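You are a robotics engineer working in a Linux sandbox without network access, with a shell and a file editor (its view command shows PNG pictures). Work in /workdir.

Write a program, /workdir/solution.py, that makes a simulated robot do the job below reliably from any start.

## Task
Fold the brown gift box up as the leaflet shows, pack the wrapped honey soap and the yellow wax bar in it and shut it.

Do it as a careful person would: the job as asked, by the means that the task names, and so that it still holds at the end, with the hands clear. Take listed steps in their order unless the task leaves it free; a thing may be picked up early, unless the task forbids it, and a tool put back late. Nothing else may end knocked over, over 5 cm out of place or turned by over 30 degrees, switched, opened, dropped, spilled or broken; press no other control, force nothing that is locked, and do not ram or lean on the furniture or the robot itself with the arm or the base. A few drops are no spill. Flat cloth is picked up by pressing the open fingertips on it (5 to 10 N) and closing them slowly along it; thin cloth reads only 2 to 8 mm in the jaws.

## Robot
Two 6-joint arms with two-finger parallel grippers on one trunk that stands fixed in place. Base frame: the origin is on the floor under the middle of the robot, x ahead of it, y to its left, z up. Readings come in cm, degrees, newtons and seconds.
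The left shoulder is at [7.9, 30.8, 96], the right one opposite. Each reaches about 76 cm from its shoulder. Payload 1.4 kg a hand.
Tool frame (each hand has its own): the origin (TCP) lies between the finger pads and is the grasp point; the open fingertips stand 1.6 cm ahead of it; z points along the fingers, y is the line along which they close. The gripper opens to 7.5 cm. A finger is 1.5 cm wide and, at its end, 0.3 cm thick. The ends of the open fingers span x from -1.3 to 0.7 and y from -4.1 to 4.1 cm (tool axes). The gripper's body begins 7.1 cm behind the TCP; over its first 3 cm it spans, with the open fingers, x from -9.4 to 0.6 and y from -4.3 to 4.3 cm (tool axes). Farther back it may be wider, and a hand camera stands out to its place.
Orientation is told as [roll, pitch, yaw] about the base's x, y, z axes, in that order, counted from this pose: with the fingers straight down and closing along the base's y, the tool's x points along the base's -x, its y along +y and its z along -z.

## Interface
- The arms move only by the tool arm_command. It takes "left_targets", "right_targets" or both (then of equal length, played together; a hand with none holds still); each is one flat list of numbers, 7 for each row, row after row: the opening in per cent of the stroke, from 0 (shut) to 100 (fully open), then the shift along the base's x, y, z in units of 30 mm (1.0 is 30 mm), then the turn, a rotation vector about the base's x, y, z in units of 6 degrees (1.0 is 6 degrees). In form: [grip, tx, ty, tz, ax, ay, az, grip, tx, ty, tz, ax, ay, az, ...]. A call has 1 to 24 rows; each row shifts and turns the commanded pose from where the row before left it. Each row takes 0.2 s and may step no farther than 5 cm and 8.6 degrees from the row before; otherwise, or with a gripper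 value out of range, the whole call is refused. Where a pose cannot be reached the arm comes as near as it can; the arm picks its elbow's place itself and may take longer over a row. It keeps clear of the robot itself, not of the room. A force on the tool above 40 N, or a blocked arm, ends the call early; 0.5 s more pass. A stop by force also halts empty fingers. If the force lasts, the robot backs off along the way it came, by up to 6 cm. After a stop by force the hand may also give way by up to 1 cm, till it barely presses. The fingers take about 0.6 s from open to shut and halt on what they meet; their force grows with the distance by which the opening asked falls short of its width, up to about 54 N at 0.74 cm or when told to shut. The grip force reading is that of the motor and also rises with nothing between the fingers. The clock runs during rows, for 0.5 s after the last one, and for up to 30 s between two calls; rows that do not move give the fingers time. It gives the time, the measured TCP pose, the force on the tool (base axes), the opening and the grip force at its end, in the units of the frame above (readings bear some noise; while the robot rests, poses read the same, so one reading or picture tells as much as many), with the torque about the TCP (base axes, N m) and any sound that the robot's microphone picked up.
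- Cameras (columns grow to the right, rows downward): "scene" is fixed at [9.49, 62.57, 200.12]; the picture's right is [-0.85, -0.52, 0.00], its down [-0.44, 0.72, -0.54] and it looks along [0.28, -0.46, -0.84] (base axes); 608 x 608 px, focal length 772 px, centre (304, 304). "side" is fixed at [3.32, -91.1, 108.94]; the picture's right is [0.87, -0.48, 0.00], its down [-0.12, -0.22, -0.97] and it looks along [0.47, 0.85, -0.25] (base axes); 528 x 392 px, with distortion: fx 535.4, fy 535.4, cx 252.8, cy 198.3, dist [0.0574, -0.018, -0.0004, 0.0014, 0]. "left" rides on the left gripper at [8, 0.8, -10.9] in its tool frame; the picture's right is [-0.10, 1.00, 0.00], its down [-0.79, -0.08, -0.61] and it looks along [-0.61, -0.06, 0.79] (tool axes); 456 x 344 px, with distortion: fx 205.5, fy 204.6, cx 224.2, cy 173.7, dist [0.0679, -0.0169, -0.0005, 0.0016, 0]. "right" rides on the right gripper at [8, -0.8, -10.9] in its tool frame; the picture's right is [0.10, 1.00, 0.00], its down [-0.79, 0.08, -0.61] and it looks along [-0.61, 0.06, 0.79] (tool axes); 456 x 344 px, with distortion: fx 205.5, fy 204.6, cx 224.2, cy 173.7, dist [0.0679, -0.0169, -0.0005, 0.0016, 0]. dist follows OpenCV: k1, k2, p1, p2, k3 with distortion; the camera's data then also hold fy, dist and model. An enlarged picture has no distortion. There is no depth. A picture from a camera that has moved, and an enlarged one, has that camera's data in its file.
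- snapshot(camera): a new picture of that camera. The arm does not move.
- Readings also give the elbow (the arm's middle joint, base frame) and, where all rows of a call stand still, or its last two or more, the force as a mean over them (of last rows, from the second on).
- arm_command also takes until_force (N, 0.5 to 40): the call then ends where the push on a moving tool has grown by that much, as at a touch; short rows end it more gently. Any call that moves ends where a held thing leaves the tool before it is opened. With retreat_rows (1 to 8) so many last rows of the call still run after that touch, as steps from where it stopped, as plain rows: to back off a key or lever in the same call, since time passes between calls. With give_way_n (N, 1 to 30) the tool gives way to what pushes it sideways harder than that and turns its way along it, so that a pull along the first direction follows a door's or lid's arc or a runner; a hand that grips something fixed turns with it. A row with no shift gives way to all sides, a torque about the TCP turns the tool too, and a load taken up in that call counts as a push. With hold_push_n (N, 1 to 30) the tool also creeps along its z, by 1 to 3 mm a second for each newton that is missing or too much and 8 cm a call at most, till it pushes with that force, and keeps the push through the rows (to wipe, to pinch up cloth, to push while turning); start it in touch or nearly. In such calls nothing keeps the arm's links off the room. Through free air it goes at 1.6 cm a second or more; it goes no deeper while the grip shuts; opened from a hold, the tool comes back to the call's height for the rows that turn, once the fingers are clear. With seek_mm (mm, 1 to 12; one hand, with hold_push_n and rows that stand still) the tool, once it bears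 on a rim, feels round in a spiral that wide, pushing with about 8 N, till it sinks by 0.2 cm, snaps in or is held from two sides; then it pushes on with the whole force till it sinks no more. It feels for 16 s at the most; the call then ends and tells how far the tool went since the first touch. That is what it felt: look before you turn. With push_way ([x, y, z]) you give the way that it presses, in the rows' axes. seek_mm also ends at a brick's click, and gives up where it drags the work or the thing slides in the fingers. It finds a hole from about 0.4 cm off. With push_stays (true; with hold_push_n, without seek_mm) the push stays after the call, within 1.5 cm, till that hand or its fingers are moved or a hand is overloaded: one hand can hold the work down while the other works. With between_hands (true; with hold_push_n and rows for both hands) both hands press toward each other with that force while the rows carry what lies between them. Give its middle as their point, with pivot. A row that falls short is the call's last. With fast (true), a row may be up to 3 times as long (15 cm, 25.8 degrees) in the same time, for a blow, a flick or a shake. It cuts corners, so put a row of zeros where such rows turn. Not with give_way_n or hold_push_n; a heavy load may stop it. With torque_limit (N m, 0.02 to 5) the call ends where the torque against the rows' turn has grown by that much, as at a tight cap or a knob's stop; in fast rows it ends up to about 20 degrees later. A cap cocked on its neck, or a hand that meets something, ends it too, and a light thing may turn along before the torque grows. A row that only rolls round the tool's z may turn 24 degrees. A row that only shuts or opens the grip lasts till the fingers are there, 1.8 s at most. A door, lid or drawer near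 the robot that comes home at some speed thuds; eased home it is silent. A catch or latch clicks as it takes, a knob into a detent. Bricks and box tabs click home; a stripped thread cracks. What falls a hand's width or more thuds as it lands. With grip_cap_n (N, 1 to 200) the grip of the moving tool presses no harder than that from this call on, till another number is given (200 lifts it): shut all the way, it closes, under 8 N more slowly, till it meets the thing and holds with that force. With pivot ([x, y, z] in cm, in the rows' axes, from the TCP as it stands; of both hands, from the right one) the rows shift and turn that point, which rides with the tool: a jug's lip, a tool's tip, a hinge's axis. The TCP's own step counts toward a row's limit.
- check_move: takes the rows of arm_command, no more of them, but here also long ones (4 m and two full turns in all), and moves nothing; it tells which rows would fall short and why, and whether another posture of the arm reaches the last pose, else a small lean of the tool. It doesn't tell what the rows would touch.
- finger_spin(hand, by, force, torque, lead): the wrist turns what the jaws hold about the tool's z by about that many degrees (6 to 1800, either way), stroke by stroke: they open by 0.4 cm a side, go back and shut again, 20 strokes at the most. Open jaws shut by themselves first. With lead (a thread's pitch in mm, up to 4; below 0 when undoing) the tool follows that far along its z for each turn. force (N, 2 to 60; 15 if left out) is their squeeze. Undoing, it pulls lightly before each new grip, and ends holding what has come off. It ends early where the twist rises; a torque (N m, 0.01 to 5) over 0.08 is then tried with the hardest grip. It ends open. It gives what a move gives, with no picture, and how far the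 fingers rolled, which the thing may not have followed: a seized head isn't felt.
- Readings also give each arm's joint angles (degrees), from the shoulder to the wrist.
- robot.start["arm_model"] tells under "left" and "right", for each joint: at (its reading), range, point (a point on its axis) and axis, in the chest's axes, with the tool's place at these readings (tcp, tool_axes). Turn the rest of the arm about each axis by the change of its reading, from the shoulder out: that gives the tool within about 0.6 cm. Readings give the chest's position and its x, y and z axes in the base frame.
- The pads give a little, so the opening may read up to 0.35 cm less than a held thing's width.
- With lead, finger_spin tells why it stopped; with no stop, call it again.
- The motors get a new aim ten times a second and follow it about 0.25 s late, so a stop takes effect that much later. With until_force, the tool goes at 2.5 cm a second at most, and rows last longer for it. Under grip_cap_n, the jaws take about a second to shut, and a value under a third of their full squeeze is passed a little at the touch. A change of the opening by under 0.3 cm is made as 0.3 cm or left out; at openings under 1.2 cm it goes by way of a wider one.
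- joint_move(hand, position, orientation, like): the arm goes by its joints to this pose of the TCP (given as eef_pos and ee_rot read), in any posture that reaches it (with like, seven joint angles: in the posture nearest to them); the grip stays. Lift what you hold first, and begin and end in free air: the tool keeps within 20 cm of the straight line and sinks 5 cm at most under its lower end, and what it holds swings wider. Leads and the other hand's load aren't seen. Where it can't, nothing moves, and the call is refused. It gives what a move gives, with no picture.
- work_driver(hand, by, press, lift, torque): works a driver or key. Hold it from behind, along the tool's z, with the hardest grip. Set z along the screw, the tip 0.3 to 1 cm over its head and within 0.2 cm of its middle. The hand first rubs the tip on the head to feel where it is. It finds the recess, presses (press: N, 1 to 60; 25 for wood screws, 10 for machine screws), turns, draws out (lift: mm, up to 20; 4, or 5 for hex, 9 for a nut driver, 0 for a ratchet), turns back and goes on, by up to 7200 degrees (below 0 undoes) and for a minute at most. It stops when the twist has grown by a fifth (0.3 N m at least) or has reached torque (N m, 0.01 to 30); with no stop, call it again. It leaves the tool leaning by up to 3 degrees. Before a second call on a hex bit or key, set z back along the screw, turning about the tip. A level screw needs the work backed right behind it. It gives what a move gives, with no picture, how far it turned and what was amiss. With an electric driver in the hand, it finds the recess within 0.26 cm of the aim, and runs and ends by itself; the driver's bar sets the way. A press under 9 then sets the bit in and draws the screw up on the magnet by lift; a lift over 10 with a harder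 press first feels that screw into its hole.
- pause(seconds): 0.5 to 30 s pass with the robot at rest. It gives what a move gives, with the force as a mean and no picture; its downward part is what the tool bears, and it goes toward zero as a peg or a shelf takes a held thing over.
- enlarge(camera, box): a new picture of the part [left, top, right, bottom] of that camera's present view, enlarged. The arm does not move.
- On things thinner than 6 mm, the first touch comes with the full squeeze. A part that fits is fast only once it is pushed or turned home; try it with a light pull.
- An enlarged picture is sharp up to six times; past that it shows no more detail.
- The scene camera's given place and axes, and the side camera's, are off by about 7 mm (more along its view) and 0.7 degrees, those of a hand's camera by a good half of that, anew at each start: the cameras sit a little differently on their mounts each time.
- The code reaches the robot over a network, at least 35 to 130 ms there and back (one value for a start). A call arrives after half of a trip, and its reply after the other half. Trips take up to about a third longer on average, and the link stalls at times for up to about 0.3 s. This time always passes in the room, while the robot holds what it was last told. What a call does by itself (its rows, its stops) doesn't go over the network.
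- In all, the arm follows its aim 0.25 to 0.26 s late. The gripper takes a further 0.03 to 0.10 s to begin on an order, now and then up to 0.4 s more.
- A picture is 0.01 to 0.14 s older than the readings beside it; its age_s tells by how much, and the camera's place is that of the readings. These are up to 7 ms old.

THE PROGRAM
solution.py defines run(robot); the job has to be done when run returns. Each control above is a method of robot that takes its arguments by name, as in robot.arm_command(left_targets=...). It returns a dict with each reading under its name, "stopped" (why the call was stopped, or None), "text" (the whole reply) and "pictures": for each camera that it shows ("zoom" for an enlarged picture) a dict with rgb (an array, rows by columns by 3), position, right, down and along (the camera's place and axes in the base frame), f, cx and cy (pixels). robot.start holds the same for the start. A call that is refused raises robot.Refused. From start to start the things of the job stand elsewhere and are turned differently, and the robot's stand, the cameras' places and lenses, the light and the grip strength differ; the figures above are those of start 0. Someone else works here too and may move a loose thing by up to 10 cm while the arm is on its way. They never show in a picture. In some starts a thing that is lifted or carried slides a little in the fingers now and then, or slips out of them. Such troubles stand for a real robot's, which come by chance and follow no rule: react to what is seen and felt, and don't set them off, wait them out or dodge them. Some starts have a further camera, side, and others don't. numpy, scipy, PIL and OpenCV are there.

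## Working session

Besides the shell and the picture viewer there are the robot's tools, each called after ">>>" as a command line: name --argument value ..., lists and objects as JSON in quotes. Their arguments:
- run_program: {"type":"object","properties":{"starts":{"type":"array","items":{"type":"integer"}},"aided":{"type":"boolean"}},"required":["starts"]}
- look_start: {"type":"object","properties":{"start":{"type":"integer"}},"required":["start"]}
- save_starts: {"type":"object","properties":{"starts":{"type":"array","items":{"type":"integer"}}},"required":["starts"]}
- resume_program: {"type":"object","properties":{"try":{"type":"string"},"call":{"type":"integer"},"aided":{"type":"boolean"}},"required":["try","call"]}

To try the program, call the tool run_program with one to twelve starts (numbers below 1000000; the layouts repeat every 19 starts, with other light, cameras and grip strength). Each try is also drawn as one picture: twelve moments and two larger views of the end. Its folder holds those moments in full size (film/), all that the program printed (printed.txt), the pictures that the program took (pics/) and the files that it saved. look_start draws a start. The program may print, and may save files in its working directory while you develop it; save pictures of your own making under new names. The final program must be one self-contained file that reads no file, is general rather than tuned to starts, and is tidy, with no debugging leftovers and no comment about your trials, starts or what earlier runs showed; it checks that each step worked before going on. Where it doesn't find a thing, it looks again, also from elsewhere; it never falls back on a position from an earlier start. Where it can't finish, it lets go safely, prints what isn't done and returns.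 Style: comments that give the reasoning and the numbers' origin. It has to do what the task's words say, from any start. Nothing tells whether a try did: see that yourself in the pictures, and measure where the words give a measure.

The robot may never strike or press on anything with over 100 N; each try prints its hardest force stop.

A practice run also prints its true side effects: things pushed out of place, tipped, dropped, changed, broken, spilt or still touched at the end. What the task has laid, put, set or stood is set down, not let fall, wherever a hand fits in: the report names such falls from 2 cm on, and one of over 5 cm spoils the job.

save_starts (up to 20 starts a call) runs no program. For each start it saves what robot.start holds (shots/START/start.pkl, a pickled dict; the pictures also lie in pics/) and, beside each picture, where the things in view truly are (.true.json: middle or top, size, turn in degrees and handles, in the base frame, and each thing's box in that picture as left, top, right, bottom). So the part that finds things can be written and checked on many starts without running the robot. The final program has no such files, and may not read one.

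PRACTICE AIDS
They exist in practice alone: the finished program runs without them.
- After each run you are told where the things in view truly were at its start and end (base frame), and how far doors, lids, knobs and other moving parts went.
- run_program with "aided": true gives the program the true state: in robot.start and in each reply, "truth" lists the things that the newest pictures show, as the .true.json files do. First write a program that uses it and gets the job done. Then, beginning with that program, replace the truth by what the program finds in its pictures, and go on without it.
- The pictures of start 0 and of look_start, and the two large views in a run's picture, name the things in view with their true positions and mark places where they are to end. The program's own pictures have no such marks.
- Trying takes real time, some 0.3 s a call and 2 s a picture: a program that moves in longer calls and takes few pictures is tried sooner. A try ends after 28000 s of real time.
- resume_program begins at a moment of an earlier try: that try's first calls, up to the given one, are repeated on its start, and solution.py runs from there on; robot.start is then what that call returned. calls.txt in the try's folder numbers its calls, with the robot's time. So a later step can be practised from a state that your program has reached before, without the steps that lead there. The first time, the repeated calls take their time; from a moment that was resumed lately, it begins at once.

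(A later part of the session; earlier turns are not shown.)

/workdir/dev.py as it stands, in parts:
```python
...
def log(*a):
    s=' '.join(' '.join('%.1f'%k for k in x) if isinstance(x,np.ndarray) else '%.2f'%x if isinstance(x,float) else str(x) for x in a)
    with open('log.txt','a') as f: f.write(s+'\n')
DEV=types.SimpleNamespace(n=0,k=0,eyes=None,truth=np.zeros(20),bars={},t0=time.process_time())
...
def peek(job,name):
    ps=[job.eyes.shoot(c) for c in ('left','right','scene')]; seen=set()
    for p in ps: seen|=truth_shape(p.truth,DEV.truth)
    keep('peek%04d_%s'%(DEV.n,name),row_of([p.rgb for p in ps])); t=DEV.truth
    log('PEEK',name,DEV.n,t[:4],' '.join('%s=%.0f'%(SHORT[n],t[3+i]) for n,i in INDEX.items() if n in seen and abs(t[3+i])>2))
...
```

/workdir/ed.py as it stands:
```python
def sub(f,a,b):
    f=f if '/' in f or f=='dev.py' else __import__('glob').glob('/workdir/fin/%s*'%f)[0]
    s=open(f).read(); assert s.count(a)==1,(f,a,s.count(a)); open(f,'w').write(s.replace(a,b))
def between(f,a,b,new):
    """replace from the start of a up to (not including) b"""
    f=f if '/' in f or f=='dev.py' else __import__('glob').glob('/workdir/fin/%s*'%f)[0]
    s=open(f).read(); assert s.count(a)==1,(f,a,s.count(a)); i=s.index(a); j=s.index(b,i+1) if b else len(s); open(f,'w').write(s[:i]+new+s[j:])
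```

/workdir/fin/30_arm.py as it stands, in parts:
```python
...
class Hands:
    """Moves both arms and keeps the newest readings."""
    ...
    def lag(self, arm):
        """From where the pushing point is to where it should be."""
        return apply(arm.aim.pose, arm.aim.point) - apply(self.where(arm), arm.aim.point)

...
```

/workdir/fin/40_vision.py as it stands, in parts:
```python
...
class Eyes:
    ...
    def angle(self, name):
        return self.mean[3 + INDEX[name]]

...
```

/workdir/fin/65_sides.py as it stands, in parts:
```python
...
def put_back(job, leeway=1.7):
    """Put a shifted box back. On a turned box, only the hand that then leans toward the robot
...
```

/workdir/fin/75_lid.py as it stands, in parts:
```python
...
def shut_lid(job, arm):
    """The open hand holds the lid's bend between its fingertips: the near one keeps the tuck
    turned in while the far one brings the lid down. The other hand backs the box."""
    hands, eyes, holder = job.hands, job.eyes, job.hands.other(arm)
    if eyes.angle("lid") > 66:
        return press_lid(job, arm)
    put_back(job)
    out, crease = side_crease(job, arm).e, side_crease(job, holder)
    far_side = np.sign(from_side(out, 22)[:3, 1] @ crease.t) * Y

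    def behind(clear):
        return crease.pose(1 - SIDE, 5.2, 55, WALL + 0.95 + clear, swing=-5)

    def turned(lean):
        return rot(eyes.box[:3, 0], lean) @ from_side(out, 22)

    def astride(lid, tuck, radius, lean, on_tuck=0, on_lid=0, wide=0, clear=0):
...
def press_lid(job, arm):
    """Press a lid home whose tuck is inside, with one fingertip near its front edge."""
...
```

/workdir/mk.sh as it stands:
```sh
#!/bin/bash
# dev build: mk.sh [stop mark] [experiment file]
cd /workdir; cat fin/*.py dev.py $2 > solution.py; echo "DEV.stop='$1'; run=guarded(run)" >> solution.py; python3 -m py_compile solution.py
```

```bash
cd /workdir && cat fin/60_walls.py fin/70_pack.py; cat dev.py
```

```text
# ======================================================================================
# The front and back walls. A crease springs back to about 0.6 of the angle at which it
# was held for some 20 s, so every panel that is to stand by itself is folded well over.
# ======================================================================================

class Crease:
    """A frame on the table at a crease: e points out over the flap, w up, and t along the
    crease, away from the robot. The fingers close across the crease."""

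    def __init__(self, box, origin, out):
        self.origin, self.e = apply(box, (*origin, 0)), box[:3, :3] @ (*out, 0)
        along = np.cross(Z, self.e)
        self.t = along * np.sign(along[0])
        self.sense = np.sign(np.cross(self.t, self.e)[2])

    def pad(self, gap):
        """The end of the outer finger's pad; with a negative gap, of the inner finger's."""
        return TIP + self.sense * gap / 2 * Y

    def pose(self, e, w, lean, t=0, gap=0, back=0, swing=0):
        """That pad at a place. The hand leans outward and back, and swings toward the robot."""
        rotation = (rot(Z, swing * self.sense) @ axes(-sin(lean) * self.e - cos(lean) * Z, -self.t)
                    @ rot(Y, -back))
        return tool_at(self.origin + e * self.e + w * Z + t * self.t, rotation, self.pad(gap))

    def arc(self, angle, radius, lean, t=0):
        return self.pose(*polar((0, CARD / 2), angle, radius), lean, t)

    def inward(self, angle):
        """The way in which a flap at this angle is pushed to fold it further."""
        return cos(angle) * Z - sin(angle) * self.e

    def pushing(self, angle, radius, lean, moment, t=0):
        """The fingertip on a flap's outer face, bearing a moment (N cm) of its crease."""
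        inward, force = self.inward(angle), moment / radius
        # The fingers give 0.03 cm per N, and a leaning finger touches with its flank.
        clear = CARD / 2 + 0.3 * abs(cos(angle - 90 + lean)) - 0.03 * force
        return To(shifted(self.arc(angle, radius, lean, t), -clear * inward), 0, force * inward, TIP)


def back_crease(job):
    return Crease(job.eyes.box, (0, WALL), (0, 1))


def front_crease(job):
    return Crease(job.eyes.box, (0, -WALL), (0, -1))


def lid_and_front_arms(job):
    """While the lid points to one side: the arm on that side, and the other."""
    return job.hands.arms[::1 if job.eyes.box[1, 1] > 0 else -1]


def hold_down(hands, arm, at_height, force):
    """Set the shut fingertip on the card, slowly enough not to strike it, and press."""
    hands.travel(arm, To(at_height(8), 0, ZERO, TIP), at_height(1.2), step=2.5)
    hands.move(arm, at_height(CARD + 0.1), To(force=-6 * Z), step=0.4)
    hands.move(arm, To(force=-force * Z))


def let_go(hands, arm):
    """Ease off where the fingers are, which may be a little off where they were aimed."""
    arm.bias = np.zeros(6)
    hands.move(arm, To(hands.where(arm), force=arm.aim.force * (0, 0, 0.5)), To(force=ZERO))


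def hold_and_ease_off(hands, arm, crease, moment, t=0):
    """Keep a wall folded over till its crease has set, then follow it as it springs back."""
    hands.wait(25)
    arm.bias = np.zeros(6)
    hands.move(arm, *[crease.pushing(angle, 5, 52, moment * max(0, angle - 81) / 59, t)
                      for angle in np.linspace(140, 63, 6)], step=0.8)


def bend_tuck(job, tilt):
    """Flat card offers no hold from below. So one finger presses on the lid while the other
    squeezes the tuck's edge, and the hand tilts; that leaves room for a finger under it."""
    hands, arm = job.hands, lid_and_front_arms(job)[0]
    crease = Crease(job.eyes.box, (0, TUCK), (0, 1))

    def at(w, lean, gap=OPEN):
        return crease.pose(TUCK_END - TUCK + 0.4 - OPEN, w, lean, gap=-gap)

    # A lean of 3 degrees sets the outer finger on the cloth, one card lower than the inner.
    hands.travel(arm, To(at(7, 3), OPEN, ZERO, crease.pad(-OPEN)), at(1, 3), step=2.5)
    hands.settle(arm)
    hands.move(arm, at(CARD, 3), To(force=-6 * Z), step=0.4)
    hands.move(arm, To(force=-18 * Z))
    hands.move(arm, *[To(gap=gap) for gap in (7.1, 6.7, 6.3, 5.5, 0, 0, 0)], grip_cap_n=14)
    gap = hands.gap(arm)
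    log("tuck gap", gap)  #DEV
    # Pushing inward as well keeps the edge from slipping off the outer pad.
    hands.move(arm, To(force=-18 * Z - 5 * crease.e), To(at(CARD, -tilt, gap + 0.4), point=crease.pad(-gap)),
               turn=4)
    hands.move(arm, To(gap=OPEN, force=-6 * Z), To(force=ZERO), To(), grip_cap_n=200)
    hands.move(arm, at(1, -tilt), at(6, -tilt), step=2)
    hands.travel(arm, crease.pose(13, 9, 35))
    job.eyes.look(folds={"tuck": (0, 40)})


def fold_back_wall(job):
    """Lift back wall, lid and tuck as one, and fold the wall over while the floor is held."""
    hands, eyes = job.hands, job.eyes
    if eyes.angle("back") < 10:
        place_blank(job, job.first_place, leeway=2)
    arm, holder = lid_and_front_arms(job)
    for tilt in (22, 30, 30, 30, 30):
        if eyes.angle("tuck") + eyes.angle("lid") + 4 * eyes.angle("back") < 12:
            bend_tuck(job, tilt)
    crease, length = back_crease(job), TUCK_END - WALL
    # A leaning finger that presses much harder than this digs into the card.
    hold_down(hands, holder, lambda w: crease.pose(-9.2, w, -54), 14)
    # The finger hovers: sliding on the cloth, it would stick and jump.
    hands.travel(arm, To(crease.pose(length + 1.2, 5, 45), 0, ZERO, TIP), crease.pose(length + 1.2, 1.3, 45))
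    hands.move(arm, crease.pose(length + 1.2, 0.5, 45), step=0.4)
    hands.settle(arm, 2)
    hands.move(arm, crease.pose(length - 0.3, 0.5, 45),
               To(crease.pose(length - 1.3, 0.65, 45), force=-1.5 * crease.e), step=0.4)
    hands.move(arm, *[To(crease.arc(angle, radius, lean), force=1.3 * crease.inward(angle))
                      for angle, radius, lean in ((8, 20.5, 55), (20, 19.8, 62), (35, 19.5, 62),
                                                  (50, 19.5, 62), (65, 19.5, 62), (80, 19, 62))], step=1.2)
    eyes.expect_angles({"back": 70, "lid": 12})
    if eyes.glance(folds={"back": (0, 100)}) and eyes.angle("back") < 50:
        raise Trouble("the finger did not get under the lid")
    # Down to the wall itself, so that only its own crease bends.
    hands.move(arm, *[crease.pushing(78, radius, 62, 22) for radius in (15, 10, 7, 5)], step=1)
    hands.push_along(arm, [crease.pushing(angle, 5, lean, moment) for angle, lean, moment in (
        (85, 60, 22), (95, 60, 22), (107, 55, 22), (118, 50, 22), (128, 45, 22), (135, 40, 22),
        (139, 40, 26), (142, 40, 32), (144, 40, 37), (145, 40, 39))])
    peek(job, "b140")  #DEV
    hold_and_ease_off(hands, arm, crease, 22)
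    hands.move(arm, To(crease.pose(9, 9, 50), force=ZERO), crease.pose(16, 12, 40))
    let_go(hands, holder)
    hands.move(holder, crease.pose(-10.4, 3, -54), crease.pose(-20, 8, -45))
    park(hands, arm, holder)
    eyes.expect_angles({"back": 82, "lid": 0})
    eyes.look(folds={"back": (0, 110)})


def fold_front_wall(job):
    """Tip the box back by its lid, put a finger under the front wall, and fold that over."""
    hands, eyes = job.hands, job.eyes
    holder, arm = lid_and_front_arms(job)
    back, front, t = back_crease(job), front_crease(job), -1.8
    # The spot on the tuck's inner face, 2 cm under its edge.
    spot = apply(panel_frames(eyes.shape)[INDEX["tuck"]], (0, TUCK_END - 2, CARD + 0.15)) - back.origin
    angle, radius = np.degrees(np.arctan2(spot[2], spot @ back.e)), norm(spot)
    # The crease gives way down to about 75 degrees before the floor leaves the table.
    tipping = 13 + max(0, eyes.angle("back") - 75)
    e, w = polar((0, 0), angle + 12, radius)
    hands.travel(holder, To(back.pose(e + 12, 26, 25), 0, ZERO, TIP), back.pose(e, 26, 20), back.pose(e, w, 20))
    hands.move(holder, back.arc(angle, radius, 20), back.arc(angle - tipping, radius, 20), step=0.5)
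    hands.travel(arm, To(front.pose(10, 6, 50, t), 0, ZERO, TIP))
    eyes.expect_angles({"floor": 8, "back": 70})
    if eyes.glance(folds={"floor": (0, 25), "back": (45, 95)}) and eyes.angle("floor") < 4.5:
        raise Trouble("the box did not tip")
    front = front_crease(job)
    hands.move(arm, front.pose(8.5, 3, 50, t), front.pose(8, 0.9, 50, t), step=1.5)
    hands.move(arm, front.pose(5, 0.9, 50, t), step=0.6)
    hands.move(holder, back.arc(angle + 2, radius, 20), step=0.6)
    hands.move(holder, back.pose(-2, 17, 15, 2.2))
    # The two fingers keep 4 cm apart along the crease, to pass each other.
    back = back_crease(job)
    hold_down(hands, holder, lambda w: back.pose(0.3 * w - 4.8, w, 18, 2.2), 20)
    hands.push_along(arm, [front.pushing(angle, 5, 52, moment, t) for angle, moment in (
        (20, 24), (35, 18), (50, 18), (65, 18), (80, 18), (95, 18), (110, 18), (125, 18), (132, 18),
        (136, 19), (139, 20), (141, 24))])
    peek(job, "f140")  #DEV
    hold_and_ease_off(hands, arm, front, 17, t)
    hands.move(arm, To(front.pose(7, 8, 45), force=ZERO))
    let_go(hands, holder)
    hands.move(holder, back.pose(-4, 8, 15, 2.2), back.pose(-6, 14, 10))
    park(hands, arm)
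    eyes.expect_angles({"floor": 0, "front": 82})
    eyes.look(folds={"front": (0, 110), "back": (45, 110)})


def slide_box(job, arm, grasp):
    """With the front wall in the jaws, slide the box to its second place."""
    way = route(job.table, job.eyes.box, job.place, BASE_RIM)[0]
    job.hands.move(arm, *[shifted(m @ grasp, 0.3 * Z) for m in way], step=1.5, turn=5)
    job.hands.settle(arm, 2)
    job.eyes.expect(job.place)


def pinch(hands, arm, force):
    """Shut the jaws on one layer of card."""
    if not 0.05 < hands.grip(arm, 0, force) < 0.6:
        raise Trouble("the fingers missed the card")


def turn_box(job):
    """Only the hand on the lid's side has enough turn left in its wrist for this."""
    hands, eyes, arm = job.hands, job.eyes, lid_and_front_arms(job)[0]
    if abs(wrap(yaw_of(eyes.box) - yaw_of(job.place))) < 25:
        return put_back(job)
    over = front_crease(job).pose(3.5 * cos(eyes.angle("front")), 3.5, 0, 3)
    if norm(difference(over, arm.aim.pose)[:2]) > 15:       # from the side, the way leads over the lid
        hands.travel(arm, shifted(arm.aim.pose, 8 * Z), To(shifted(over, 23 * Z), 4))
    hands.travel(arm, To(shifted(over, 6.5 * Z), 4, ZERO, TIP), over, step=1.5)
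    pinch(hands, arm, 20)
    slide_box(job, arm, inverse(eyes.box) @ over)
    hands.grip(arm, 4)
    hands.travel(arm, shifted(arm.aim.pose, 9 * Z))
    park(hands, arm)
    eyes.look(moved=2, folds={"front": (55, 110), "back": (45, 110)})


# ======================================================================================
# Packing. The bars lie side by side, front to back, clear of the wings and the tuck.
# ======================================================================================

def packed(job, bar):
    """The wings come down as far in as u = 7.1, the tuck as far as v = -4.7."""
    if bar not in job.laid_in:
        return False
    u, v = footprint(bar, job.laid_in[bar]).T
    return np.abs(u).max() < 6.9 and v.min() > -4.7 and v.max() < WALL + 1


def slot_for(job, bar):
    """The u at which to lay a bar: on the side where it comes from, unless that is taken.
    It leaves 2 cm between the bars, for a finger."""
    taken = [place[0, 3] for other, place in job.laid_in.items() if other is not bar]
    return -np.sign(taken[0] if taken else nearer_arm(job.hands, bar).side) * (5.35 - bar.size[1] / 2)


def note_if_inside(job, bar):
    if in_box(job, bar):
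        job.laid_in[bar] = inverse(job.eyes.box) @ bar.pose


def follow_box(job):
    for bar, place in job.laid_in.items():
        bar.pose = job.eyes.box @ place


def check_contents(job, arm):
    """See where the bars that were laid in lie now."""
    pictures = peer_into_box(job, arm)
    follow_box(job)
    for bar in list(job.laid_in):
        del job.laid_in[bar]
        if not bar.find(pictures, job.eyes.shape, within=12):
            look_for(job, bar)
        note_if_inside(job, bar)


def pack(job):
    """Lay the next bar in, or lay one again that lies badly."""
    hands, eyes = job.hands, job.eyes
    put_back(job)
    follow_box(job)
    bar = next(bar for bar in job.bars if not packed(job, bar))
    job.laid_in.pop(bar, None)
    slot, side, inside = slot_for(job, bar), nearer_arm(hands, bar).side, in_box(job, bar)
    if not inside and (np.abs(footprint(bar, inverse(eyes.box) @ bar.pose)) - (SIDE, WALL)).max(axis=1).min() < 5:
        return draw_aside(job, bar)     # there is no room for a finger between it and the box

    def way(grasp):
        """Low over the table till near the box, over its side wall, and down its middle."""
        return [eyes.box @ pose(rot(Z, 90 if grasp[1, 1] > 0 else -90), (u, v, w + bar.size[2] / 2))
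                for u, v, w in ((-side * 21, -1.5, 1), (-side * 19, -1.5, 8.3), (slot, -1.5, 8.3), (slot, 0, 7.8),
                                (slot, 0, 1.2), (slot, 0.35, 0.8), (slot, 0.35, CARD))]

    def onward(grasp):
        return [shifted(bar.pose, Z)] + way(grasp)[4 * inside:]

    held = pick_up(job, bar, PACKING_LEANS, onward, bar.size[1] + 1.4 if inside else OPEN)
    if not held and inside:
        raise Trouble(f"the {bar.name} lies so that the hand cannot take it again")
    if not held:
        return set_aside(job, bar)
    arm, grasp = held
    carry(job, arm, bar, grasp, onward(grasp)[:2], 2)
    if not inside:
        eyes.glance()       # someone may have moved the box meanwhile
        carry(job, arm, bar, grasp, way(grasp)[1:4], 2)
    carry(job, arm, bar, grasp, way(grasp)[4:6], 1)
    carry(job, arm, bar, grasp, way(grasp)[6:], 0.3)
    arm.trail = []
    hands.grip(arm, bar.size[1] + 1)
    note_if_inside(job, bar)
    hands.travel(arm, *[place @ grasp for place in way(grasp)[4:0:-1]], step=1.5)
    check_contents(job, arm)
    eyes.look()


import pickle, time, traceback, types, sys
def log(*a):
    s=' '.join(' '.join('%.1f'%k for k in x) if isinstance(x,np.ndarray) else '%.2f'%x if isinstance(x,float) else str(x) for x in a)
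    with open('log.txt','a') as f: f.write(s+'\n')
DEV=types.SimpleNamespace(n=0,k=0,eyes=None,truth=np.zeros(20),bars={},t0=time.process_time())
TN={'front wall':'front','back wall':'back','lid':'lid','tuck flap':'tuck'}
for s_ in ('left ','right '): TN.update({s_+a:s_+b for a,b in (('front ear','front ear'),('back ear','back ear'),('outer wall','outer'),('wall top','top'),('inner wall','inner'),('lid wing','wing'))})
SHORT={n:(n if ' ' not in n else n[0].upper()+''.join(w[:2] for w in n.split()[1:])) for n in PANELS}
def truth_shape(tr,shape):
    seen=set()
    for t in tr or []:
        if t['name']=='brown gift box': shape[:3]=*t['centre'][:2],t['yaw']; shape[3]=t['tilt']; seen.add('box')
        elif t['name'][15:] in TN and 'now' in t: shape[3+INDEX[TN[t['name'][15:]]]]=t['now']; seen.add(TN[t['name'][15:]])
        elif t['name'][0] in 'wy': DEV.bars[t['name']]=np.array([*t['centre'],t['yaw'],t['tilt']])
    return seen
def dev_call(h,control,r):
    DEV.n+=1
    if control in('arm_command','pause'):
        extra=[l for l in r['text'].split('\n') if not l.startswith(('t:','left_','right_','chest','left joints','right joints','stops so far','truth'))]
        if extra: log('  >>',DEV.n,' | '.join(extra)[:200])
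def dev_lag(h,a):
    B=DEV.eyes.box; l=B[:3,:3].T@h.lag(a)
    if norm(l)>.7: log('  lag',DEV.n,a.name[0],apply(inverse(B),apply(a.aim.pose,a.aim.point)),'|',l)
def draw(p,shape,label=''):
    im=p.rgb.copy(); im[p.clear==0]=im[p.clear==0]//4*3+np.array([0,0,40],np.uint8); o=p.outline(panel_frames(shape)); m=np.abs(p.crossings(o,.35))<.35
    for q,f,k in zip(p.pixels(o.point),o.free,m): cv2.circle(im,(int(round(q[0])),int(round(q[1]))),1,(0,255,0) if k and f else (0,255,255) if k else (255,0,0) if f else (255,0,255),-1)
    cv2.putText(im,label,(3,16),0,.55,(255,255,0),2); return im
def keep(name,im): cv2.imwrite('%s.jpg'%name,im[...,::-1],[cv2.IMWRITE_JPEG_QUALITY,85])
def row_of(ims): return np.hstack([cv2.resize(i,(int(i.shape[1]*347/i.shape[0]),347),interpolation=cv2.INTER_AREA) for i in ims])
def dev_fit(eyes,pictures,mean,cov,found,folds):
    DEV.eyes=eyes; DEV.k+=1; seen=set()
    for p in pictures: seen|=truth_shape(p.truth,DEV.truth)
    t=DEV.truth; s='fit%d c%d %s q%.2f/%d box %.1f %.1f %.0f'%(DEV.k,DEV.n,''.join(p.camera[0] for p in pictures),found.mean() if len(found) else 0,len(found),mean[0],mean[1],wrap(mean[2]))
    if 'box' in seen: s+=' (err %.1f %.1f %.0f%s)'%(mean[0]-t[0],mean[1]-t[1],wrap(mean[2]-t[2]),' tilt %d'%t[3] if t[3] else '')
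    for n,i in INDEX.items():
        if n in folds or abs(mean[3+i]-eyes.mean[3+i])>5 or (n in seen and abs(mean[3+i]-t[3+i])>5): s+=' %s=%.0f'%(SHORT[n],mean[3+i])+('[%.0f]'%t[3+i] if n in seen else '')
    if len(pictures)==1 and not folds and 'box' in seen and len(found) and found.mean()>.8 and norm(mean[:2]-eyes.mean[:2])<.5 and np.max(eyes.sway)==0: return
    log(s); keep('fit%03d'%DEV.k,row_of([draw(p,mean[:20],'%d %s'%(DEV.k,p.camera)) for p in pictures]))
def peek(job,name):
    ps=[job.eyes.shoot(c) for c in ('left','right','scene')]; seen=set()
    for p in ps: seen|=truth_shape(p.truth,DEV.truth)
    keep('peek%04d_%s'%(DEV.n,name),row_of([p.rgb for p in ps])); t=DEV.truth
    log('PEEK',name,DEV.n,t[:4],' '.join('%s=%.0f'%(SHORT[n],t[3+i]) for n,i in INDEX.items() if n in seen and abs(t[3+i])>2))
NOPIC=None
class _P(pickle.Pickler):
    def persistent_id(s,o):
        if isinstance(o,Picture): return 'class NOPIC'
        if type(o).__name__=='Robot' or getattr(o,'is_robot',0) is True: return 'robot'
        if isinstance(o,(type,types.FunctionType)) and globals().get(o.__name__) is o: return 'class '+o.__name__
def mark(job,name):
    with open('state_%s.pkl'%name,'wb') as f: _P(f).dump((job,DEV.n,DEV.k,DEV.truth))
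    r=job.hands.reading; np.savetxt('state_%s.key'%name,[r['t'],*r['left_joint angles'],*r['right_joint angles']])
    log('MARK',name,'call',DEV.n,'t',job.hands.reading['t'],'cpu %.0f'%(time.process_time()-DEV.t0))
def restore(robot,path):
    class U(pickle.Unpickler):
        def persistent_load(s,i): return robot if i=='robot' else globals()[i[6:]]
    job,DEV.n,DEV.k,DEV.truth=U(open('/workdir/runs/'+path,'rb')).load(); DEV.eyes=job.eyes; return job
def guarded(f):
    def run(robot):
        try: f(robot)
        except Exception: log(traceback.format_exc()[-900:])
        log('END calls',DEV.n,'cpu %.0f'%(time.process_time()-DEV.t0))
    return run
def dev_bar(bar,pictures,M,q):
    for p in pictures: truth_shape(p.truth,DEV.truth)
    t=DEV.bars.get('wrapped honey soap' if bar.name=='soap' else 'yellow wax bar'); DEV.k+=1
    s='bar%d c%d %s %s q%.2f at %.1f %.1f %.1f %.0f'%(DEV.k,DEV.n,bar.name[:4],''.join(p.camera[0] for p in pictures),q,M[0,3],M[1,3],M[2,3]-TABLE,yaw_of(M))
    if t is not None: s+=' (err %.1f %.1f %.1f %.0f%s)'%(*(M[:3,3]-t[:3]),wrap(yaw_of(M)-t[3],180),' tilt %d'%t[4] if t[4] else '')
    log(s); ims=[]
    for p in pictures:
        Q=p.pixels(apply(M,np.r_[block(np.linspace(-1,1,9),(-1,1),(-1,1)),block((-1,1),np.linspace(-1,1,7),(-1,1))]*bar.size/2)); c=Q.mean(0); r=max(np.abs(Q-c).max()*1.6,10); k=100/r
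        im=cv2.warpAffine(p.rgb,np.array([[k,0,100-k*c[0]],[0,k,100-k*c[1]]]),(200,200))
        for x in (Q-c)*k+100: cv2.circle(im,(int(x[0]),int(x[1])),1,(0,0,255),-1)
        ims.append(im)
    keep('bar%03d'%DEV.k,np.hstack(ims))
MARKS='A back front B earsR ears right tray packed wingR wings tuck shut'.split()
DEV.step=-1; DEV.skip=-1; DEV.stop=None
def resumed(job,robot,plain=Job.__init__):
    import glob
    if robot.start['t']<1: plain(job,robot); DEV.eyes=job.eyes; return
    p=np.array(robot.start['left_joint angles']+robot.start['right_joint angles'])
    for f in sorted(glob.glob('/workdir/runs/*/state_*.key'))[::-1]:
        k=np.loadtxt(f)
        if abs(k[0]-robot.start['t'])<5 and np.abs(k[1:]-p).max()<.5:
            old=restore(robot,f[14:-4]+'.pkl'); DEV.skip=MARKS.index(f.split('_')[-1][:-4])
            vars(job).update({**vars(old),'laid_in':dict(getattr(old,'laid_in',{}) or {})})
            vars(old.eyes).setdefault('blocked',set())
            for a in old.hands.arms: vars(a).setdefault('trail',[]); vars(a).setdefault('stopped',False)
            return
Job.__init__=resumed
def skip_step():
    DEV.step+=1; return DEV.step<=DEV.skip
def end_step(job):
    if MARKS[DEV.step]=='shut': job.hands.wait(10); peek(job,'end')
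    mark(job,MARKS[DEV.step]); return MARKS[DEV.step]==DEV.stop
def dev_mishap(job,e):
    log('MISHAP',DEV.n,str(e) if isinstance(e,Trouble) else traceback.format_exc()[-700:]); peek(job,'mishap')
def dev_find(bar,pictures,shape,within):
    for p in pictures: truth_shape(p.truth,DEV.truth)
    t=DEV.bars.get('wrapped honey soap' if bar.name=='soap' else 'yellow wax bar')
    ps=[dict(camera=p.camera,n=p.n,eye=p.eye,f=p.f,cx=p.centre[0],cy=p.centre[1],cloth=DEV.eyes.cloth[p.camera],clear=cv2.imencode('.png',p.clear)[1]) for p in pictures]
    DEV.k+=1; pickle.dump(dict(name=bar.name,pose=bar.pose,within=within,shape=shape.copy(),t=t,pics=ps,table=vars(bar.table),n=DEV.n),open('find%03d.pkl'%DEV.k,'wb'))
def adopt(robot,path):
    job=restore(robot,path); job.hands.reading=robot.start; return job
def angles_now(job,name,names):
    ps=[job.eyes.shoot(c) for c in ('left','right','scene')]
    for p in ps: truth_shape(p.truth,DEV.truth)
    keep('peek%04d_%s'%(DEV.n,name),row_of([p.rgb for p in ps])); log('PEEK',name,DEV.n,DEV.truth[:4],[round(DEV.truth[3+INDEX[n]]) for n in names],'clicks',job.hands.clicks)
```

```bash
cd /workdir && for d in runs/1[01][0-9]_start3*; do grep -H -E '^fit[0-9]+ c[0-9]+ s q' $d/log.txt | awk '{split($4,a,"/"); q=substr(a[1],2)+0; if (q<0.8 || a[2]<100) print}' ; done | cut -c1-120 | head -60
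```

```text
runs/100_start331/log.txt:fit1 c25 s q0.36/67 box 21.5 -9.8 11 (err -13.7 -15.1 -134)
runs/100_start331/log.txt:fit13 c49 s q0.92/78 box 35.0 5.9 146 (err -0.2 0.6 1)
runs/100_start333/log.txt:fit1 c25 s q0.91/44 box 40.0 -7.5 -35 (err 0.6 0.7 -0)
runs/100_start334/log.txt:fit1 c25 s q0.54/107 box 15.5 -25.6 90 (err -33.4 -34.8 -82)
runs/100_start335/log.txt:fit1 c25 s q0.76/274 box 36.0 12.2 79 (err -0.1 -0.1 -0)
runs/100_start335/log.txt:fit15 c49 s q0.76/274 box 36.4 12.3 79 (err 0.3 -0.0 -0)
runs/100_start335/log.txt:fit16 c49 s q0.76/274 box 36.4 12.3 79 (err 0.3 -0.0 -0)
runs/100_start335/log.txt:fit17 c49 s q0.76/274 box 36.4 12.3 79 (err 0.3 -0.0 -0)
runs/100_start335/log.txt:fit33 c51 s q0.77/274 box 36.4 12.4 79 (err 0.3 0.1 -0)
runs/100_start335/log.txt:fit34 c51 s q0.77/274 box 36.4 12.4 79 (err 0.3 0.1 -0)
runs/100_start335/log.txt:fit35 c51 s q0.77/274 box 36.4 12.4 79 (err 0.3 0.1 -0)
runs/100_start337/log.txt:fit1 c25 s q0.51/195 box 45.0 12.9 -37 (err -0.1 1.2 -180)
runs/103_start338/log.txt:fit1 c25 s q0.87/55 box 32.5 -0.8 -14 (err -0.9 -0.2 -0)
runs/103_start339/log.txt:fit1 c25 s q0.51/57 box 44.3 -15.0 35 (err 1.7 -10.1 86)
runs/103_start339/log.txt:fit13 c49 s q0.79/66 box 41.9 -5.2 -51 (err -0.7 -0.3 -0)
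runs/103_start339/log.txt:fit14 c49 s q0.79/66 box 41.9 -5.2 -51 (err -0.7 -0.3 -0)
runs/103_start339/log.txt:fit15 c49 s q0.79/66 box 41.9 -5.2 -51 (err -0.7 -0.3 -0)
runs/103_start340/log.txt:fit1 c25 s q0.12/178 box 71.0 -8.5 47 (err 28.8 -3.1 -157)
runs/103_start340/log.txt:fit13 c49 s q0.94/48 box 41.1 -5.8 -156 (err -1.1 -0.4 -0)
runs/103_start340/log.txt:fit29 c51 s q0.92/51 box 42.3 -5.2 -155 (err 0.1 0.2 1)
runs/103_start340/log.txt:fit50 c128 s q0.00/0 box 32.2 -0.5 178 (err 0.2 -0.3 -0)
runs/103_start340/log.txt:fit62 c152 s q0.00/0 box 32.2 -0.4 178 (err 0.2 -0.2 -0)
runs/103_start340/log.txt:fit74 c154 s q0.00/0 box 32.2 -0.4 178 (err 0.2 -0.2 -0)
runs/103_start341/log.txt:fit1 c25 s q0.10/123 box 37.6 4.3 -5 (err 6.1 0.4 137)
runs/103_start346/log.txt:fit1 c25 s q0.10/136 box 51.1 -19.3 -42 (err 19.7 -17.6 -15)
runs/103_start346/log.txt:fit13 c49 s q0.55/33 box 31.5 -1.7 -26 (err 0.1 0.0 1)
runs/103_start346/log.txt:fit25 c51 s q0.71/24 box 31.2 -1.6 -26 (err -0.2 0.1 1)
runs/103_start346/log.txt:fit40 c114 s q0.16/150 box 52.6 -18.6 -53 (err 21.2 -16.9 -26)
runs/103_start346/log.txt:fit52 c138 s q0.53/32 box 31.3 -1.5 -26 (err -0.1 0.2 1)
runs/103_start346/log.txt:fit64 c140 s q0.62/21 box 31.1 -1.6 -26 (err -0.3 0.1 1)
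runs/103_start346/log.txt:fit73 c183 s q0.17/149 box 53.4 -17.7 -55 (err 22.0 -16.0 -28)
runs/103_start346/log.txt:fit85 c207 s q0.52/33 box 31.2 -1.5 -26 (err -0.2 0.2 1)
runs/103_start346/log.txt:fit97 c209 s q0.70/23 box 31.1 -1.5 -26 (err -0.3 0.2 1)
runs/103_start346/log.txt:fit106 c252 s q0.17/149 box 53.4 -17.7 -55 (err 22.0 -16.0 -28)
runs/103_start346/log.txt:fit118 c276 s q0.55/31 box 31.2 -1.5 -26 (err -0.2 0.2 1)
runs/103_start346/log.txt:fit130 c278 s q0.62/21 box 31.2 -1.5 -26 (err -0.2 0.2 1)
runs/103_start346/log.txt:fit139 c321 s q0.17/149 box 53.4 -17.7 -55 (err 22.0 -16.0 -28)
runs/103_start346/log.txt:fit151 c345 s q0.54/28 box 31.2 -1.5 -26 (err -0.2 0.2 1)
runs/103_start346/log.txt:fit163 c347 s q0.57/30 box 31.2 -1.5 -26 (err -0.2 0.2 1)
runs/103_start346/log.txt:fit172 c390 s q0.16/150 box 53.6 -17.5 -54 (err 22.2 -15.8 -27)
runs/103_start346/log.txt:fit184 c414 s q0.53/32 box 31.2 -1.5 -26 (err -0.2 0.2 1)
runs/103_start346/log.txt:fit196 c416 s q0.57/30 box 31.2 -1.5 -26 (err -0.2 0.2 1)
runs/103_start346/log.txt:fit205 c459 s q0.18/151 box 53.2 -18.0 -54 (err 21.8 -16.3 -27)
runs/103_start346/log.txt:fit217 c483 s q0.59/29 box 31.2 -1.5 -26 (err -0.2 0.2 1)
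runs/103_start346/log.txt:fit229 c485 s q0.67/24 box 31.1 -1.5 -26 (err -0.3 0.2 1)
runs/113_start346/log.txt:fit1 c25 s q0.10/134 box 51.1 -19.3 -42 (err 19.7 -17.6 -15)
runs/113_start346/log.txt:fit13 c49 s q0.55/33 box 31.4 -1.7 -26 (err 0.0 -0.0 1)
runs/113_start346/log.txt:fit25 c51 s q0.57/23 box 31.1 -1.6 -26 (err -0.3 0.1 1)
runs/114_start341/log.txt:fit1 c25 s q0.11/123 box 37.6 4.3 -5 (err 6.1 0.4 137)
runs/114_start350/log.txt:fit1 c25 s q0.26/93 box 27.6 -9.2 39 (err -7.6 -14.5 -106)
runs/114_start350/log.txt:fit13 c49 s q0.92/85 box 34.9 5.8 146 (err -0.3 0.5 1)
runs/114_start353/log.txt:fit1 c25 s q0.11/169 box 41.9 10.1 -54 (err -7.0 0.9 134)
runs/114_start353/log.txt:fit13 c49 s q0.83/76 box 47.4 9.6 173 (err -1.5 0.4 1)
runs/114_start355/log.txt:fit1 c25 s q0.19/160 box 58.7 -2.4 18 (err 14.7 -5.9 156)
runs/114_start355/log.txt:fit38 c127 s q0.67/36 box 33.1 0.3 177 (err -0.3 0.2 0)
runs/114_start355/log.txt:fit50 c151 s q0.76/33 box 33.1 0.3 177 (err -0.3 0.2 0)
runs/119_start357/log.txt:fit1 c25 s q0.18/165 box 45.6 21.9 14 (err 12.2 22.5 28)
runs/119_start358/log.txt:fit1 c25 s q0.00/262 box 42.0 0.0 0 (err -0.6 4.9 51)
runs/119_start358/log.txt:fit13 c49 s q0.00/221 box 42.4 -3.7 -50 (err -0.2 1.2 1)
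runs/119_start358/log.txt:fit14 c49 s q0.00/221 box 42.4 -3.7 -50 (err -0.2 1.2 1)grep: runs/117_start344/log.txt: No such file or directory
grep: runs/118_start344/log.txt: No such file or directory
```

```bash
cd /workdir && python3 - <<'E'
from ed import *
sub('75','''        return press_lid(job, arm)
    put_back(job)
''','''        return press_lid(job, arm)
    if eyes.angle("lid") < 10:      # farther down, the tuck hangs over the wall by which the box is moved
        put_back(job)
''')
E
grep -n "def put_back" -A25 fin/65_sides.py; grep -n "def out_of_place" -A8 fin/65_sides.py; grep -n "def take_front_wall" -A25 fin/65_sides.py; cat runs/119_start363/log.txt | tail -60 | cut -c1-200
```

```text
102:def put_back(job, leeway=1.7):
103-    """Put a shifted box back. On a turned box, only the hand that then leans toward the robot
104-    keeps its wrist off the lid."""
105-    if out_of_place(job, leeway):
106-        miss = difference(job.eyes.box, job.place)
107-        arm = job.hands.left if miss[5] + 0.8 * miss[1] > 0 else job.hands.right
108-        take_front_wall(job, arm)
109-        leave_front_wall(job.hands, arm)
110-        job.eyes.look(moved=1.5, folds=loose_walls(job))
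111-
112-
113-def tipped(box, deg):
114-    """The motion that tips the box about its back edge, raising the front."""
115-    return about(apply(box, (0, WALL + 0.1, 0)), -box[:3, 0], deg)
116-
117-
118-def raise_side(job, arm, grasp):
119-    """The holder tips the box, so that a finger gets under the side flap and can lift it."""
120-    hands, eyes, holder = job.hands, job.eyes, job.hands.other(arm)
121-    crease, outer = side_crease(job, arm), arm.name + " outer"
122-
123-    def at(e, w):
124-        return crease.pose(e, w, 50, -3.2)
125-
126-    hands.move(holder, tipped(eyes.box, 12) @ grasp, step=0.5, turn=3)
127-    hands.travel(arm, To(at(16, 5), 0, ZERO, TIP), step=2.5)
71:def out_of_place(job, leeway=1):
72-    miss = difference(job.place, job.eyes.box)
73-    return norm(miss[:3]) > 1.2 * leeway or abs(miss[5]) > 3 * leeway
74-
75-
76-def take_front_wall(job, arm):
77-    """Pinch the front wall, and put the box back if it has shifted. Returns the hand's pose."""
78-    hands, eyes = job.hands, job.eyes
79-    grasp = front_grasp(arm, 90 if job.locked else 87)
76:def take_front_wall(job, arm):
77-    """Pinch the front wall, and put the box back if it has shifted. Returns the hand's pose."""
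78-    hands, eyes = job.hands, job.eyes
79-    grasp = front_grasp(arm, 90 if job.locked else 87)
80-    seen = eyes.box @ shifted(grasp, -1.8 * cos(eyes.angle("front")) * Y)
81-    if out_of_place(job, 3):        # a wing, 16 cm high, may then stand in the straight way
82-        hands.travel(arm, To(shifted(seen, 18 * Z), 4, ZERO, TIP))
83-    hands.travel(arm, To(shifted(seen, 7 * Z), 4, ZERO, TIP), step=2.5)
84-    hands.move(arm, seen, step=1.5)
85-    hands.settle(arm)
86-    hands.move(arm, To(eyes.box @ grasp, 2))
87-    pinch(hands, arm, 200)
88-    if out_of_place(job):
89-        slide_box(job, arm, grasp)
90-        hands.travel(arm, eyes.box @ grasp)
91-        eyes.look(moved=1.5, folds=loose_walls(job))
92-    return arm.aim.pose
93-
94-
95-def leave_front_wall(hands, arm):
96-    hands.move(arm, To(force=ZERO))
97-    hands.grip(arm, 4)
98-    hands.travel(arm, arm.aim.pose @ pose(position=-9 * Z), step=1.5)
99-    park(hands, arm)
100-
101-
bar103 c570 soap srl q0.99 at 38.8 2.3 1.3 -2 (err -1.0 0.8 0.0 2)
bar105 c570 wax  srl q0.93 at 38.5 -4.1 1.1 -1 (err -0.9 0.8 0.0 -0)
fit106 c573 lrs q0.97/522 box 37.8 -0.4 -90 (err -0.9 0.9 0)
MARK packed call 573 t 909.20 cpu 34
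STEP fold the right wing 0
fit107 c583 lrs q0.95/266 box 37.7 -0.5 -90 (err -1.0 0.8 0)
  lag 586 r 12.1 6.0 11.1 | 0.3 0.9 0.1
  lag 593 r 5.2 3.4 11.2 | -0.2 -0.6 -0.5
  lag 594 r 4.4 4.8 11.2 | -0.4 -0.6 -0.3
fit108 c606 lrs q0.99/507 box 37.8 -0.5 -90 (err -0.9 0.9 0) Rwi=100[103]
MARK wingR call 606 t 970.30 cpu 35
STEP fold the left wing 0
fit109 c616 lrs q0.93/329 box 37.7 -0.4 -90 (err -0.9 1.0 1)
  lag 619 l -12.1 5.8 11.1 | -0.4 0.7 0.1
  lag 627 l -4.4 4.5 11.2 | 0.4 -0.6 -0.0
fit110 c639 lrs q0.98/500 box 37.8 -0.5 -90 (err -0.9 0.9 0) Lwi=100[101]
MARK wings call 639 t 1031.50 cpu 36
STEP fold the tuck 0
fit111 c649 lrs q0.98/321 box 37.7 -0.4 -90 (err -1.0 1.0 0)
fit112 c666 lrs q0.96/524 box 37.8 -0.5 -90 (err -0.9 0.9 1) lid=3 tuck=49
MARK tuck call 666 t 1082.20 cpu 38
STEP shut the lid 0
  lag 676 l -0.0 0.1 14.9 | 0.1 -0.8 -0.4
  lag 679 l -0.0 -2.3 11.9 | -0.2 -0.8 -0.5
  lag 680 l -0.0 -3.1 10.3 | -0.2 -0.8 -1.2
  lag 681 l -0.0 -3.5 8.9 | -0.2 -0.9 -1.9
  lag 682 l -0.0 -3.9 8.0 | -0.4 -1.8 -2.0
  lag 683 l -0.0 -4.0 7.3 | -0.4 -1.4 -1.5
PEEK lid67 686 38.8 -1.5 -90.0 8.0 front=90 back=90 lid=45 tuck=115 Rbaea=90 Rou=90 Rto=82 Rin=97 Rwi=103 Lto=84 Lin=95 Lwi=101
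PEEK opened 692 38.1 -1.8 -89.0 0.0 front=90 back=91 lid=25 tuck=86 Rbaea=90 Rou=90 Rto=82 Rin=97 Rwi=103 Lto=84 Lin=95 Lwi=101
  lag 693 l -0.0 0.1 8.4 | -0.8 -2.3 -2.2
  lag 694 l -0.0 -0.1 7.6 | -0.8 -2.4 -2.6
  lag 695 l -0.0 -0.2 7.0 | -1.2 -2.4 -2.2
fit113 c704 lrs q0.98/589 box 36.2 -1.1 -88 (err -0.9 0.8 0) lid=21 tuck=64
STEP shut the lid 1
MISHAP 709 the fingers missed the card
PEEK mishap 712 40.5 -9.0 -83.0 0.0 front=90 back=91 lid=22 tuck=68 Rfrea=90 Rin=97 Lfrea=90 Lbaea=90 Lou=90 Lto=84 Lin=95 Lwi=101
fit114 c722 lrs q0.97/470 box 39.6 -8.2 -82 (err -0.9 0.8 1) lid=21[22] tuck=69[68]
STEP shut the lid 2
MISHAP 730 the fingers missed the card
PEEK mishap 733 42.7 -9.1 -91.0 0.0 front=90 back=90 lid=22 tuck=68 Rfrea=90 Rin=97 Lfrea=90 Lbaea=90 Lou=90 Lto=84 Lin=95 Lwi=101
fit115 c743 lrs q0.96/481 box 41.9 -8.2 -90 (err -0.8 0.9 1) lid=22[22] tuck=67[68]
STEP shut the lid 3
MISHAP 751 the fingers missed the card
PEEK mishap 754 45.6 -8.7 -80.0 0.0 front=90 back=90 lid=22 tuck=68 Rfrea=90 Rbaea=90 Rou=90 Rto=82 Rin=97 Rwi=102 Lfrea=90 Lin=95
fit116 c764 lrs q0.98/399 box 44.7 -7.9 -80 (err -0.9 0.8 0) lid=22[22] tuck=69[68]
STEP shut the lid 4
MISHAP 772 the fingers missed the card
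PEEK mishap 775 48.2 -8.9 -88.0 0.0 front=90 back=90 lid=22 tuck=68 Rfrea=90 Rin=97 Lfrea=90 Lbaea=90 Lou=90 Lto=84 Lin=95 Lwi=101
fit117 c785 lrs q0.94/344 box 47.4 -7.9 -88 (err -0.8 1.0 0) lid=24[22] tuck=62[68]
STEP shut the lid 5
MISHAP 793 the fingers missed the card
PEEK mishap 796 50.8 -8.3 -80.0 0.0 front=90 back=90 lid=22 tuck=68 Rfrea=90 Rbaea=90 Rou=90 Rto=82 Rin=97 Rwi=102 Lfrea=90 Lin=95
fit118 c806 lrs q0.81/254 box 50.0 -7.4 -79 (err -0.8 0.9 1) lid=25[22] tuck=63[68]
STEP shut the lid 6
MISHAP 814 the fingers missed the card
PEEK mishap 817 53.5 -8.4 -87.0 0.0 front=90 back=90 lid=21 tuck=68 Rfrea=90 Rin=97 Lfrea=90 Lbaea=90 Lou=90 Lto=84 Lin=95 Lwi=100
fit119 c827 lrs q0.91/244 box 52.7 -7.5 -87 (err -0.8 0.9 0) lid=28[21] tuck=55[68]
GAVE UP shut the lid
END calls 833 cpu 48
```

```bash
cd /workdir && cat > exp_lid.py <<'E'
_pa=Hands.push_along
def pa(self,arm,waypoints,each=2,step=0.6,gain=0.7):
    for w in waypoints:
        _pa(self,arm,[w],each,step,gain)
        peek(DEV.job,'row'); r=self.reading
        log('   F',np.array(r['left_contact_force']),np.array(r['right_contact_force']),'gap',r['left_gripper_width'],r['left_grip_force'],'lagR',self.lag(self.right),'lagL',self.lag(self.left))
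Hands.push_along=pa
_sl=shut_lid
def shut_lid(job,arm):
    DEV.job=job; _sl(job,arm)
E
./mk.sh shut exp_lid.py; ls runs | tail -12; cat fin/20_card.py | sed -n 1,75p
```

```text
117_start344
118_start344
119_start344
119_start356
119_start357
119_start358
119_start359
119_start360
119_start361
119_start362
119_start363
119_start364
# ======================================================================================
# The card: a mailer blank of 17 stiff panels. Its frame lies on the table under the
# middle of the floor panel: u to the right, v toward the lid, w up. The outline and the
# creases are those of the flat blank, measured in pictures from straight above.
# ======================================================================================

CARD = 0.28                                  # thickness
SIDE, WALL, HEIGHT = 9.33, 5.4, 6.3          # half length, half width, height of the box
LID, TUCK, TUCK_END = 11.69, 22.16, 27.94    # v of the lid's and tuck's creases, and its end
WING = 8.17                                  # u of the wings' creases
CENTROID = np.array([0, 5.6, 0])             # of the flat blank

Panel = namedtuple("Panel", "parent point axis outline")


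def blank_panels():
    """Each panel with its crease; a positive angle folds it toward the box's inside."""
    def panel(parent, point, axis, outline):
        return Panel(parent, np.array([*point, CARD / 2]), np.array([*axis, 0.0]),
                     np.array(outline, float))

    def both_sides(half):
        return half + [(-u, v) for u, v in half[::-1]]

    panels = {
        # The floor's own "crease" is its back edge, about which the whole box can tip.
        "floor": panel(None, (0, WALL), (-1, 0), both_sides([(SIDE, -WALL), (SIDE, WALL)])),
        "front": panel("floor", (0, -WALL), (-1, 0), both_sides(
            [(0.01, -10.63), (0.55, -10.78), (0.98, -11.2), (1.09, -11.71), (9.05, -11.71),
             (9.05, -WALL)])),
        "back": panel("floor", (0, WALL), (1, 0), both_sides([(9.05, WALL), (9.05, 11.75)])),
        "lid": panel("back", (0, LID), (1, 0), both_sides([(8.3, LID), (8.3, 22.25)])),
        "tuck": panel("lid", (0, TUCK), (1, 0), both_sides(
            [(7.77, TUCK), (7.77, 25.78), (7.62, 26.55), (7.05, 27.35), (6.42, 27.76),
             (5.55, TUCK_END)])),
    }
    ear = [(9, 5.77), (13.65, 5.77), (14.02, 6.17), (14.02, 9.94), (11.48, 11.37), (9, 11.53)]
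    right_hand_flaps = (
        ("front ear", "front", 9.0, [(u, -v) for u, v in ear]),
        ("back ear", "back", 9.0, ear),
        ("outer", "floor", SIDE, [(SIDE, -5.42), (9.95, -5.56), (15.72, -5.56), (15.72, 5.56),
                                  (9.95, 5.56), (SIDE, 5.42)]),
        ("top", "outer", 15.63, [(15.63, -5.12), (16.31, -5.1), (16.31, 5.1), (15.63, 5.12)]),
        ("inner", "top", 16.31, [(16.31, -5.1), (22.48, -4.82), (22.48, -3.93), (22.78, -3.68),
                                 (22.78, -2), (22.48, -1.78), (22.48, 1.78), (22.78, 2),
                                 (22.78, 3.68), (22.48, 3.93), (22.48, 4.82), (16.31, 5.1)]),
        ("wing", "lid", WING, [(WING, 12.05), (9.12, 12.16), (9.98, 12.5), (10.92, 13.12),
                               (11.85, 14), (12.82, 15.2), (13.63, 16.46), (13.63, 19.66),
                               (WING, 21.66)]),
    )
    for side, sign in (("right ", 1), ("left ", -1)):
        for name, parent, u, outline in right_hand_flaps:
            panels[side + name] = panel(parent if parent in panels else side + parent,
                                        (sign * u, 0), (0, -sign), np.array(outline) * (sign, 1))
    return panels


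PANELS = blank_panels()
INDEX = {name: i for i, name in enumerate(PANELS)}


def panel_frames(shape):
    """Where each panel is. A shape is x, y and yaw of the card, then each panel's angle."""
    frames = []
    for panel, angle in zip(PANELS.values(), shape[3:]):
        parent = frames[INDEX[panel.parent]] if panel.parent else on_table(*shape[:3])
        frames.append(parent @ about(panel.point, panel.axis, angle))
    return np.array(frames)


def carried_by():
    """[i, j]: does panel i move when crease j folds?"""
    table = np.eye(len(PANELS), dtype=bool)
    for i, panel in enumerate(PANELS.values()):
        if panel.parent:
```

>>> resume_program --try "119_start363" --call 666 --aided true

```text
start 363: the program ran to its end; ended at 1177 s after 84 calls; force stops 0; side effects: none; picture: runs/120_start363/film.png
truly, at the start (base frame, cm): brown gift box middle [37.4, -2.8, 74.1], turned -103.0 degrees; wrapped honey soap middle [39.5, 24.8, 75.0], turned -9.0 degrees; brown gift box inside top [37.8, -2.9, 74.3], turned -103.0 degrees; yellow wax bar middle [48.8, -34.9, 74.8], turned 13.0 degrees; brown gift box left front ear middle [31.7, 10.2, 74.1], turned to -0.0 degrees (shut 90.0, open 0.0); brown gift box right outer wall middle [34.7, -15.0, 74.1], turned to -0.0 degrees (shut 90.0, open 0.0); brown gift box right wall top middle [33.9, -18.4, 74.1], turned to 0.0 degrees (shut 90.0, open 0.0); brown gift box right inner wall middle [33.2, -21.7, 74.1], turned to 0.0 degrees (shut 90.0, open 0.0); brown gift box right back ear middle [43.1, -15.7, 74.1], turned to 0.0 degrees (shut 90.0, open 0.0); brown gift box left outer wall middle [40.2, 9.4, 74.1], turned to -0.0 degrees (shut 90.0, open 0.0); brown gift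 box left wall top middle [40.9, 12.8, 74.1], turned to 0.0 degrees (shut 90.0, open 0.0); brown gift box right front ear middle [26.7, -12.0, 74.1], turned to -0.0 degrees (shut 90.0, open 0.0); brown gift box left inner wall middle [41.7, 16.2, 74.1], turned to 0.0 degrees (shut 90.0, open 0.0); brown gift box front wall middle [29.1, -0.9, 74.1], turned to 0.0 degrees (shut 90.0, open 0.0); brown gift box back wall middle [45.8, -4.7, 74.1], turned to -0.0 degrees (shut 90.0, open 0.0); brown gift box right lid wing middle [51.7, -16.8, 74.1], turned to 0.0 degrees (shut 90.0, open 0.0)
truly, at the end (base frame, cm): brown gift box middle [37.4, -0.7, 74.1], turned -91.0 degrees; wrapped honey soap middle [38.7, 2.1, 75.3], turned -5.0 degrees; brown gift box inside top [37.8, -0.7, 74.3], turned -91.0 degrees; yellow wax bar middle [38.1, -4.3, 75.1], turned -2.0 degrees; brown gift box left wall top middle [37.6, 8.3, 80.5], turned to 84.0 degrees (shut 90.0, open 0.0); brown gift box right wall top middle [37.2, -9.7, 80.5], turned to 82.5 degrees (shut 90.0, open 0.0); brown gift box left outer wall middle [37.6, 8.7, 77.3], turned to 89.6 degrees (shut 90.0, open 0.0); brown gift box left front ear middle [34.6, 8.4, 77.2], turned to 89.5 degrees (shut 90.0, open 0.0); brown gift box right outer wall middle [37.2, -10.0, 77.3], turned to 89.6 degrees (shut 90.0, open 0.0); brown gift box left inner wall middle [37.6, 8.0, 77.4], turned to 95.4 degrees (shut 90.0, open 0.0); brown gift box right front ear middle [34.2, -9.6, 77.2], turned to 89.5 degrees (shut 90.0, open 0.0); brown gift box right inner wall middle [37.2, -9.3, 77.4], turned to 96.8 degrees (shut 90.0, open 0.0); brown gift box left back ear middle [40.6, 8.3, 77.1], turned to 89.5 degrees (shut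 90.0, open 0.0); brown gift box right back ear middle [40.2, -9.8, 77.1], turned to 89.5 degrees (shut 90.0, open 0.0); brown gift box left lid wing middle [37.7, 7.1, 77.9], turned to 101.0 degrees (shut 90.0, open 0.0); brown gift box right lid wing middle [37.4, -8.4, 78.0], turned to 102.4 degrees (shut 90.0, open 0.0)
truly, parts that move: brown gift box left front ear turns from 90 (shut) to 0 (open) degrees: -0 at the start, -4.4 to 144.6 on the way, 89.5 at the end; brown gift box right outer wall turns from 90 (shut) to 0 (open) degrees: -0 at the start, -0 to 90.4 on the way, 89.6 at the end; brown gift box right wall top turns from 90 (shut) to 0 (open) degrees: 0 at the start, -0.2 to 98.6 on the way, 82.5 at the end; brown gift box right inner wall turns from 90 (shut) to 0 (open) degrees: 0 at the start, -0.1 to 111.3 on the way, 96.8 at the end; brown gift box right back ear turns from 90 (shut) to 0 (open) degrees: 0 at the start, -20.5 to 139.5 on the way, 89.5 at the end; brown gift box left outer wall turns from 90 (shut) to 0 (open) degrees: -0 at the start, -0 to 90.4 on the way, 89.6 at the end; brown gift box left wall top turns from 90 (shut) to 0 (open) degrees: 0 at the start, -0.1 to 99.3 on the way, 84 at the end; brown gift box right front ear turns from 90 (shut) to 0 (open) degrees: -0 at the start, -4.4 to 148.5 on the way, 89.5 at the end
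```

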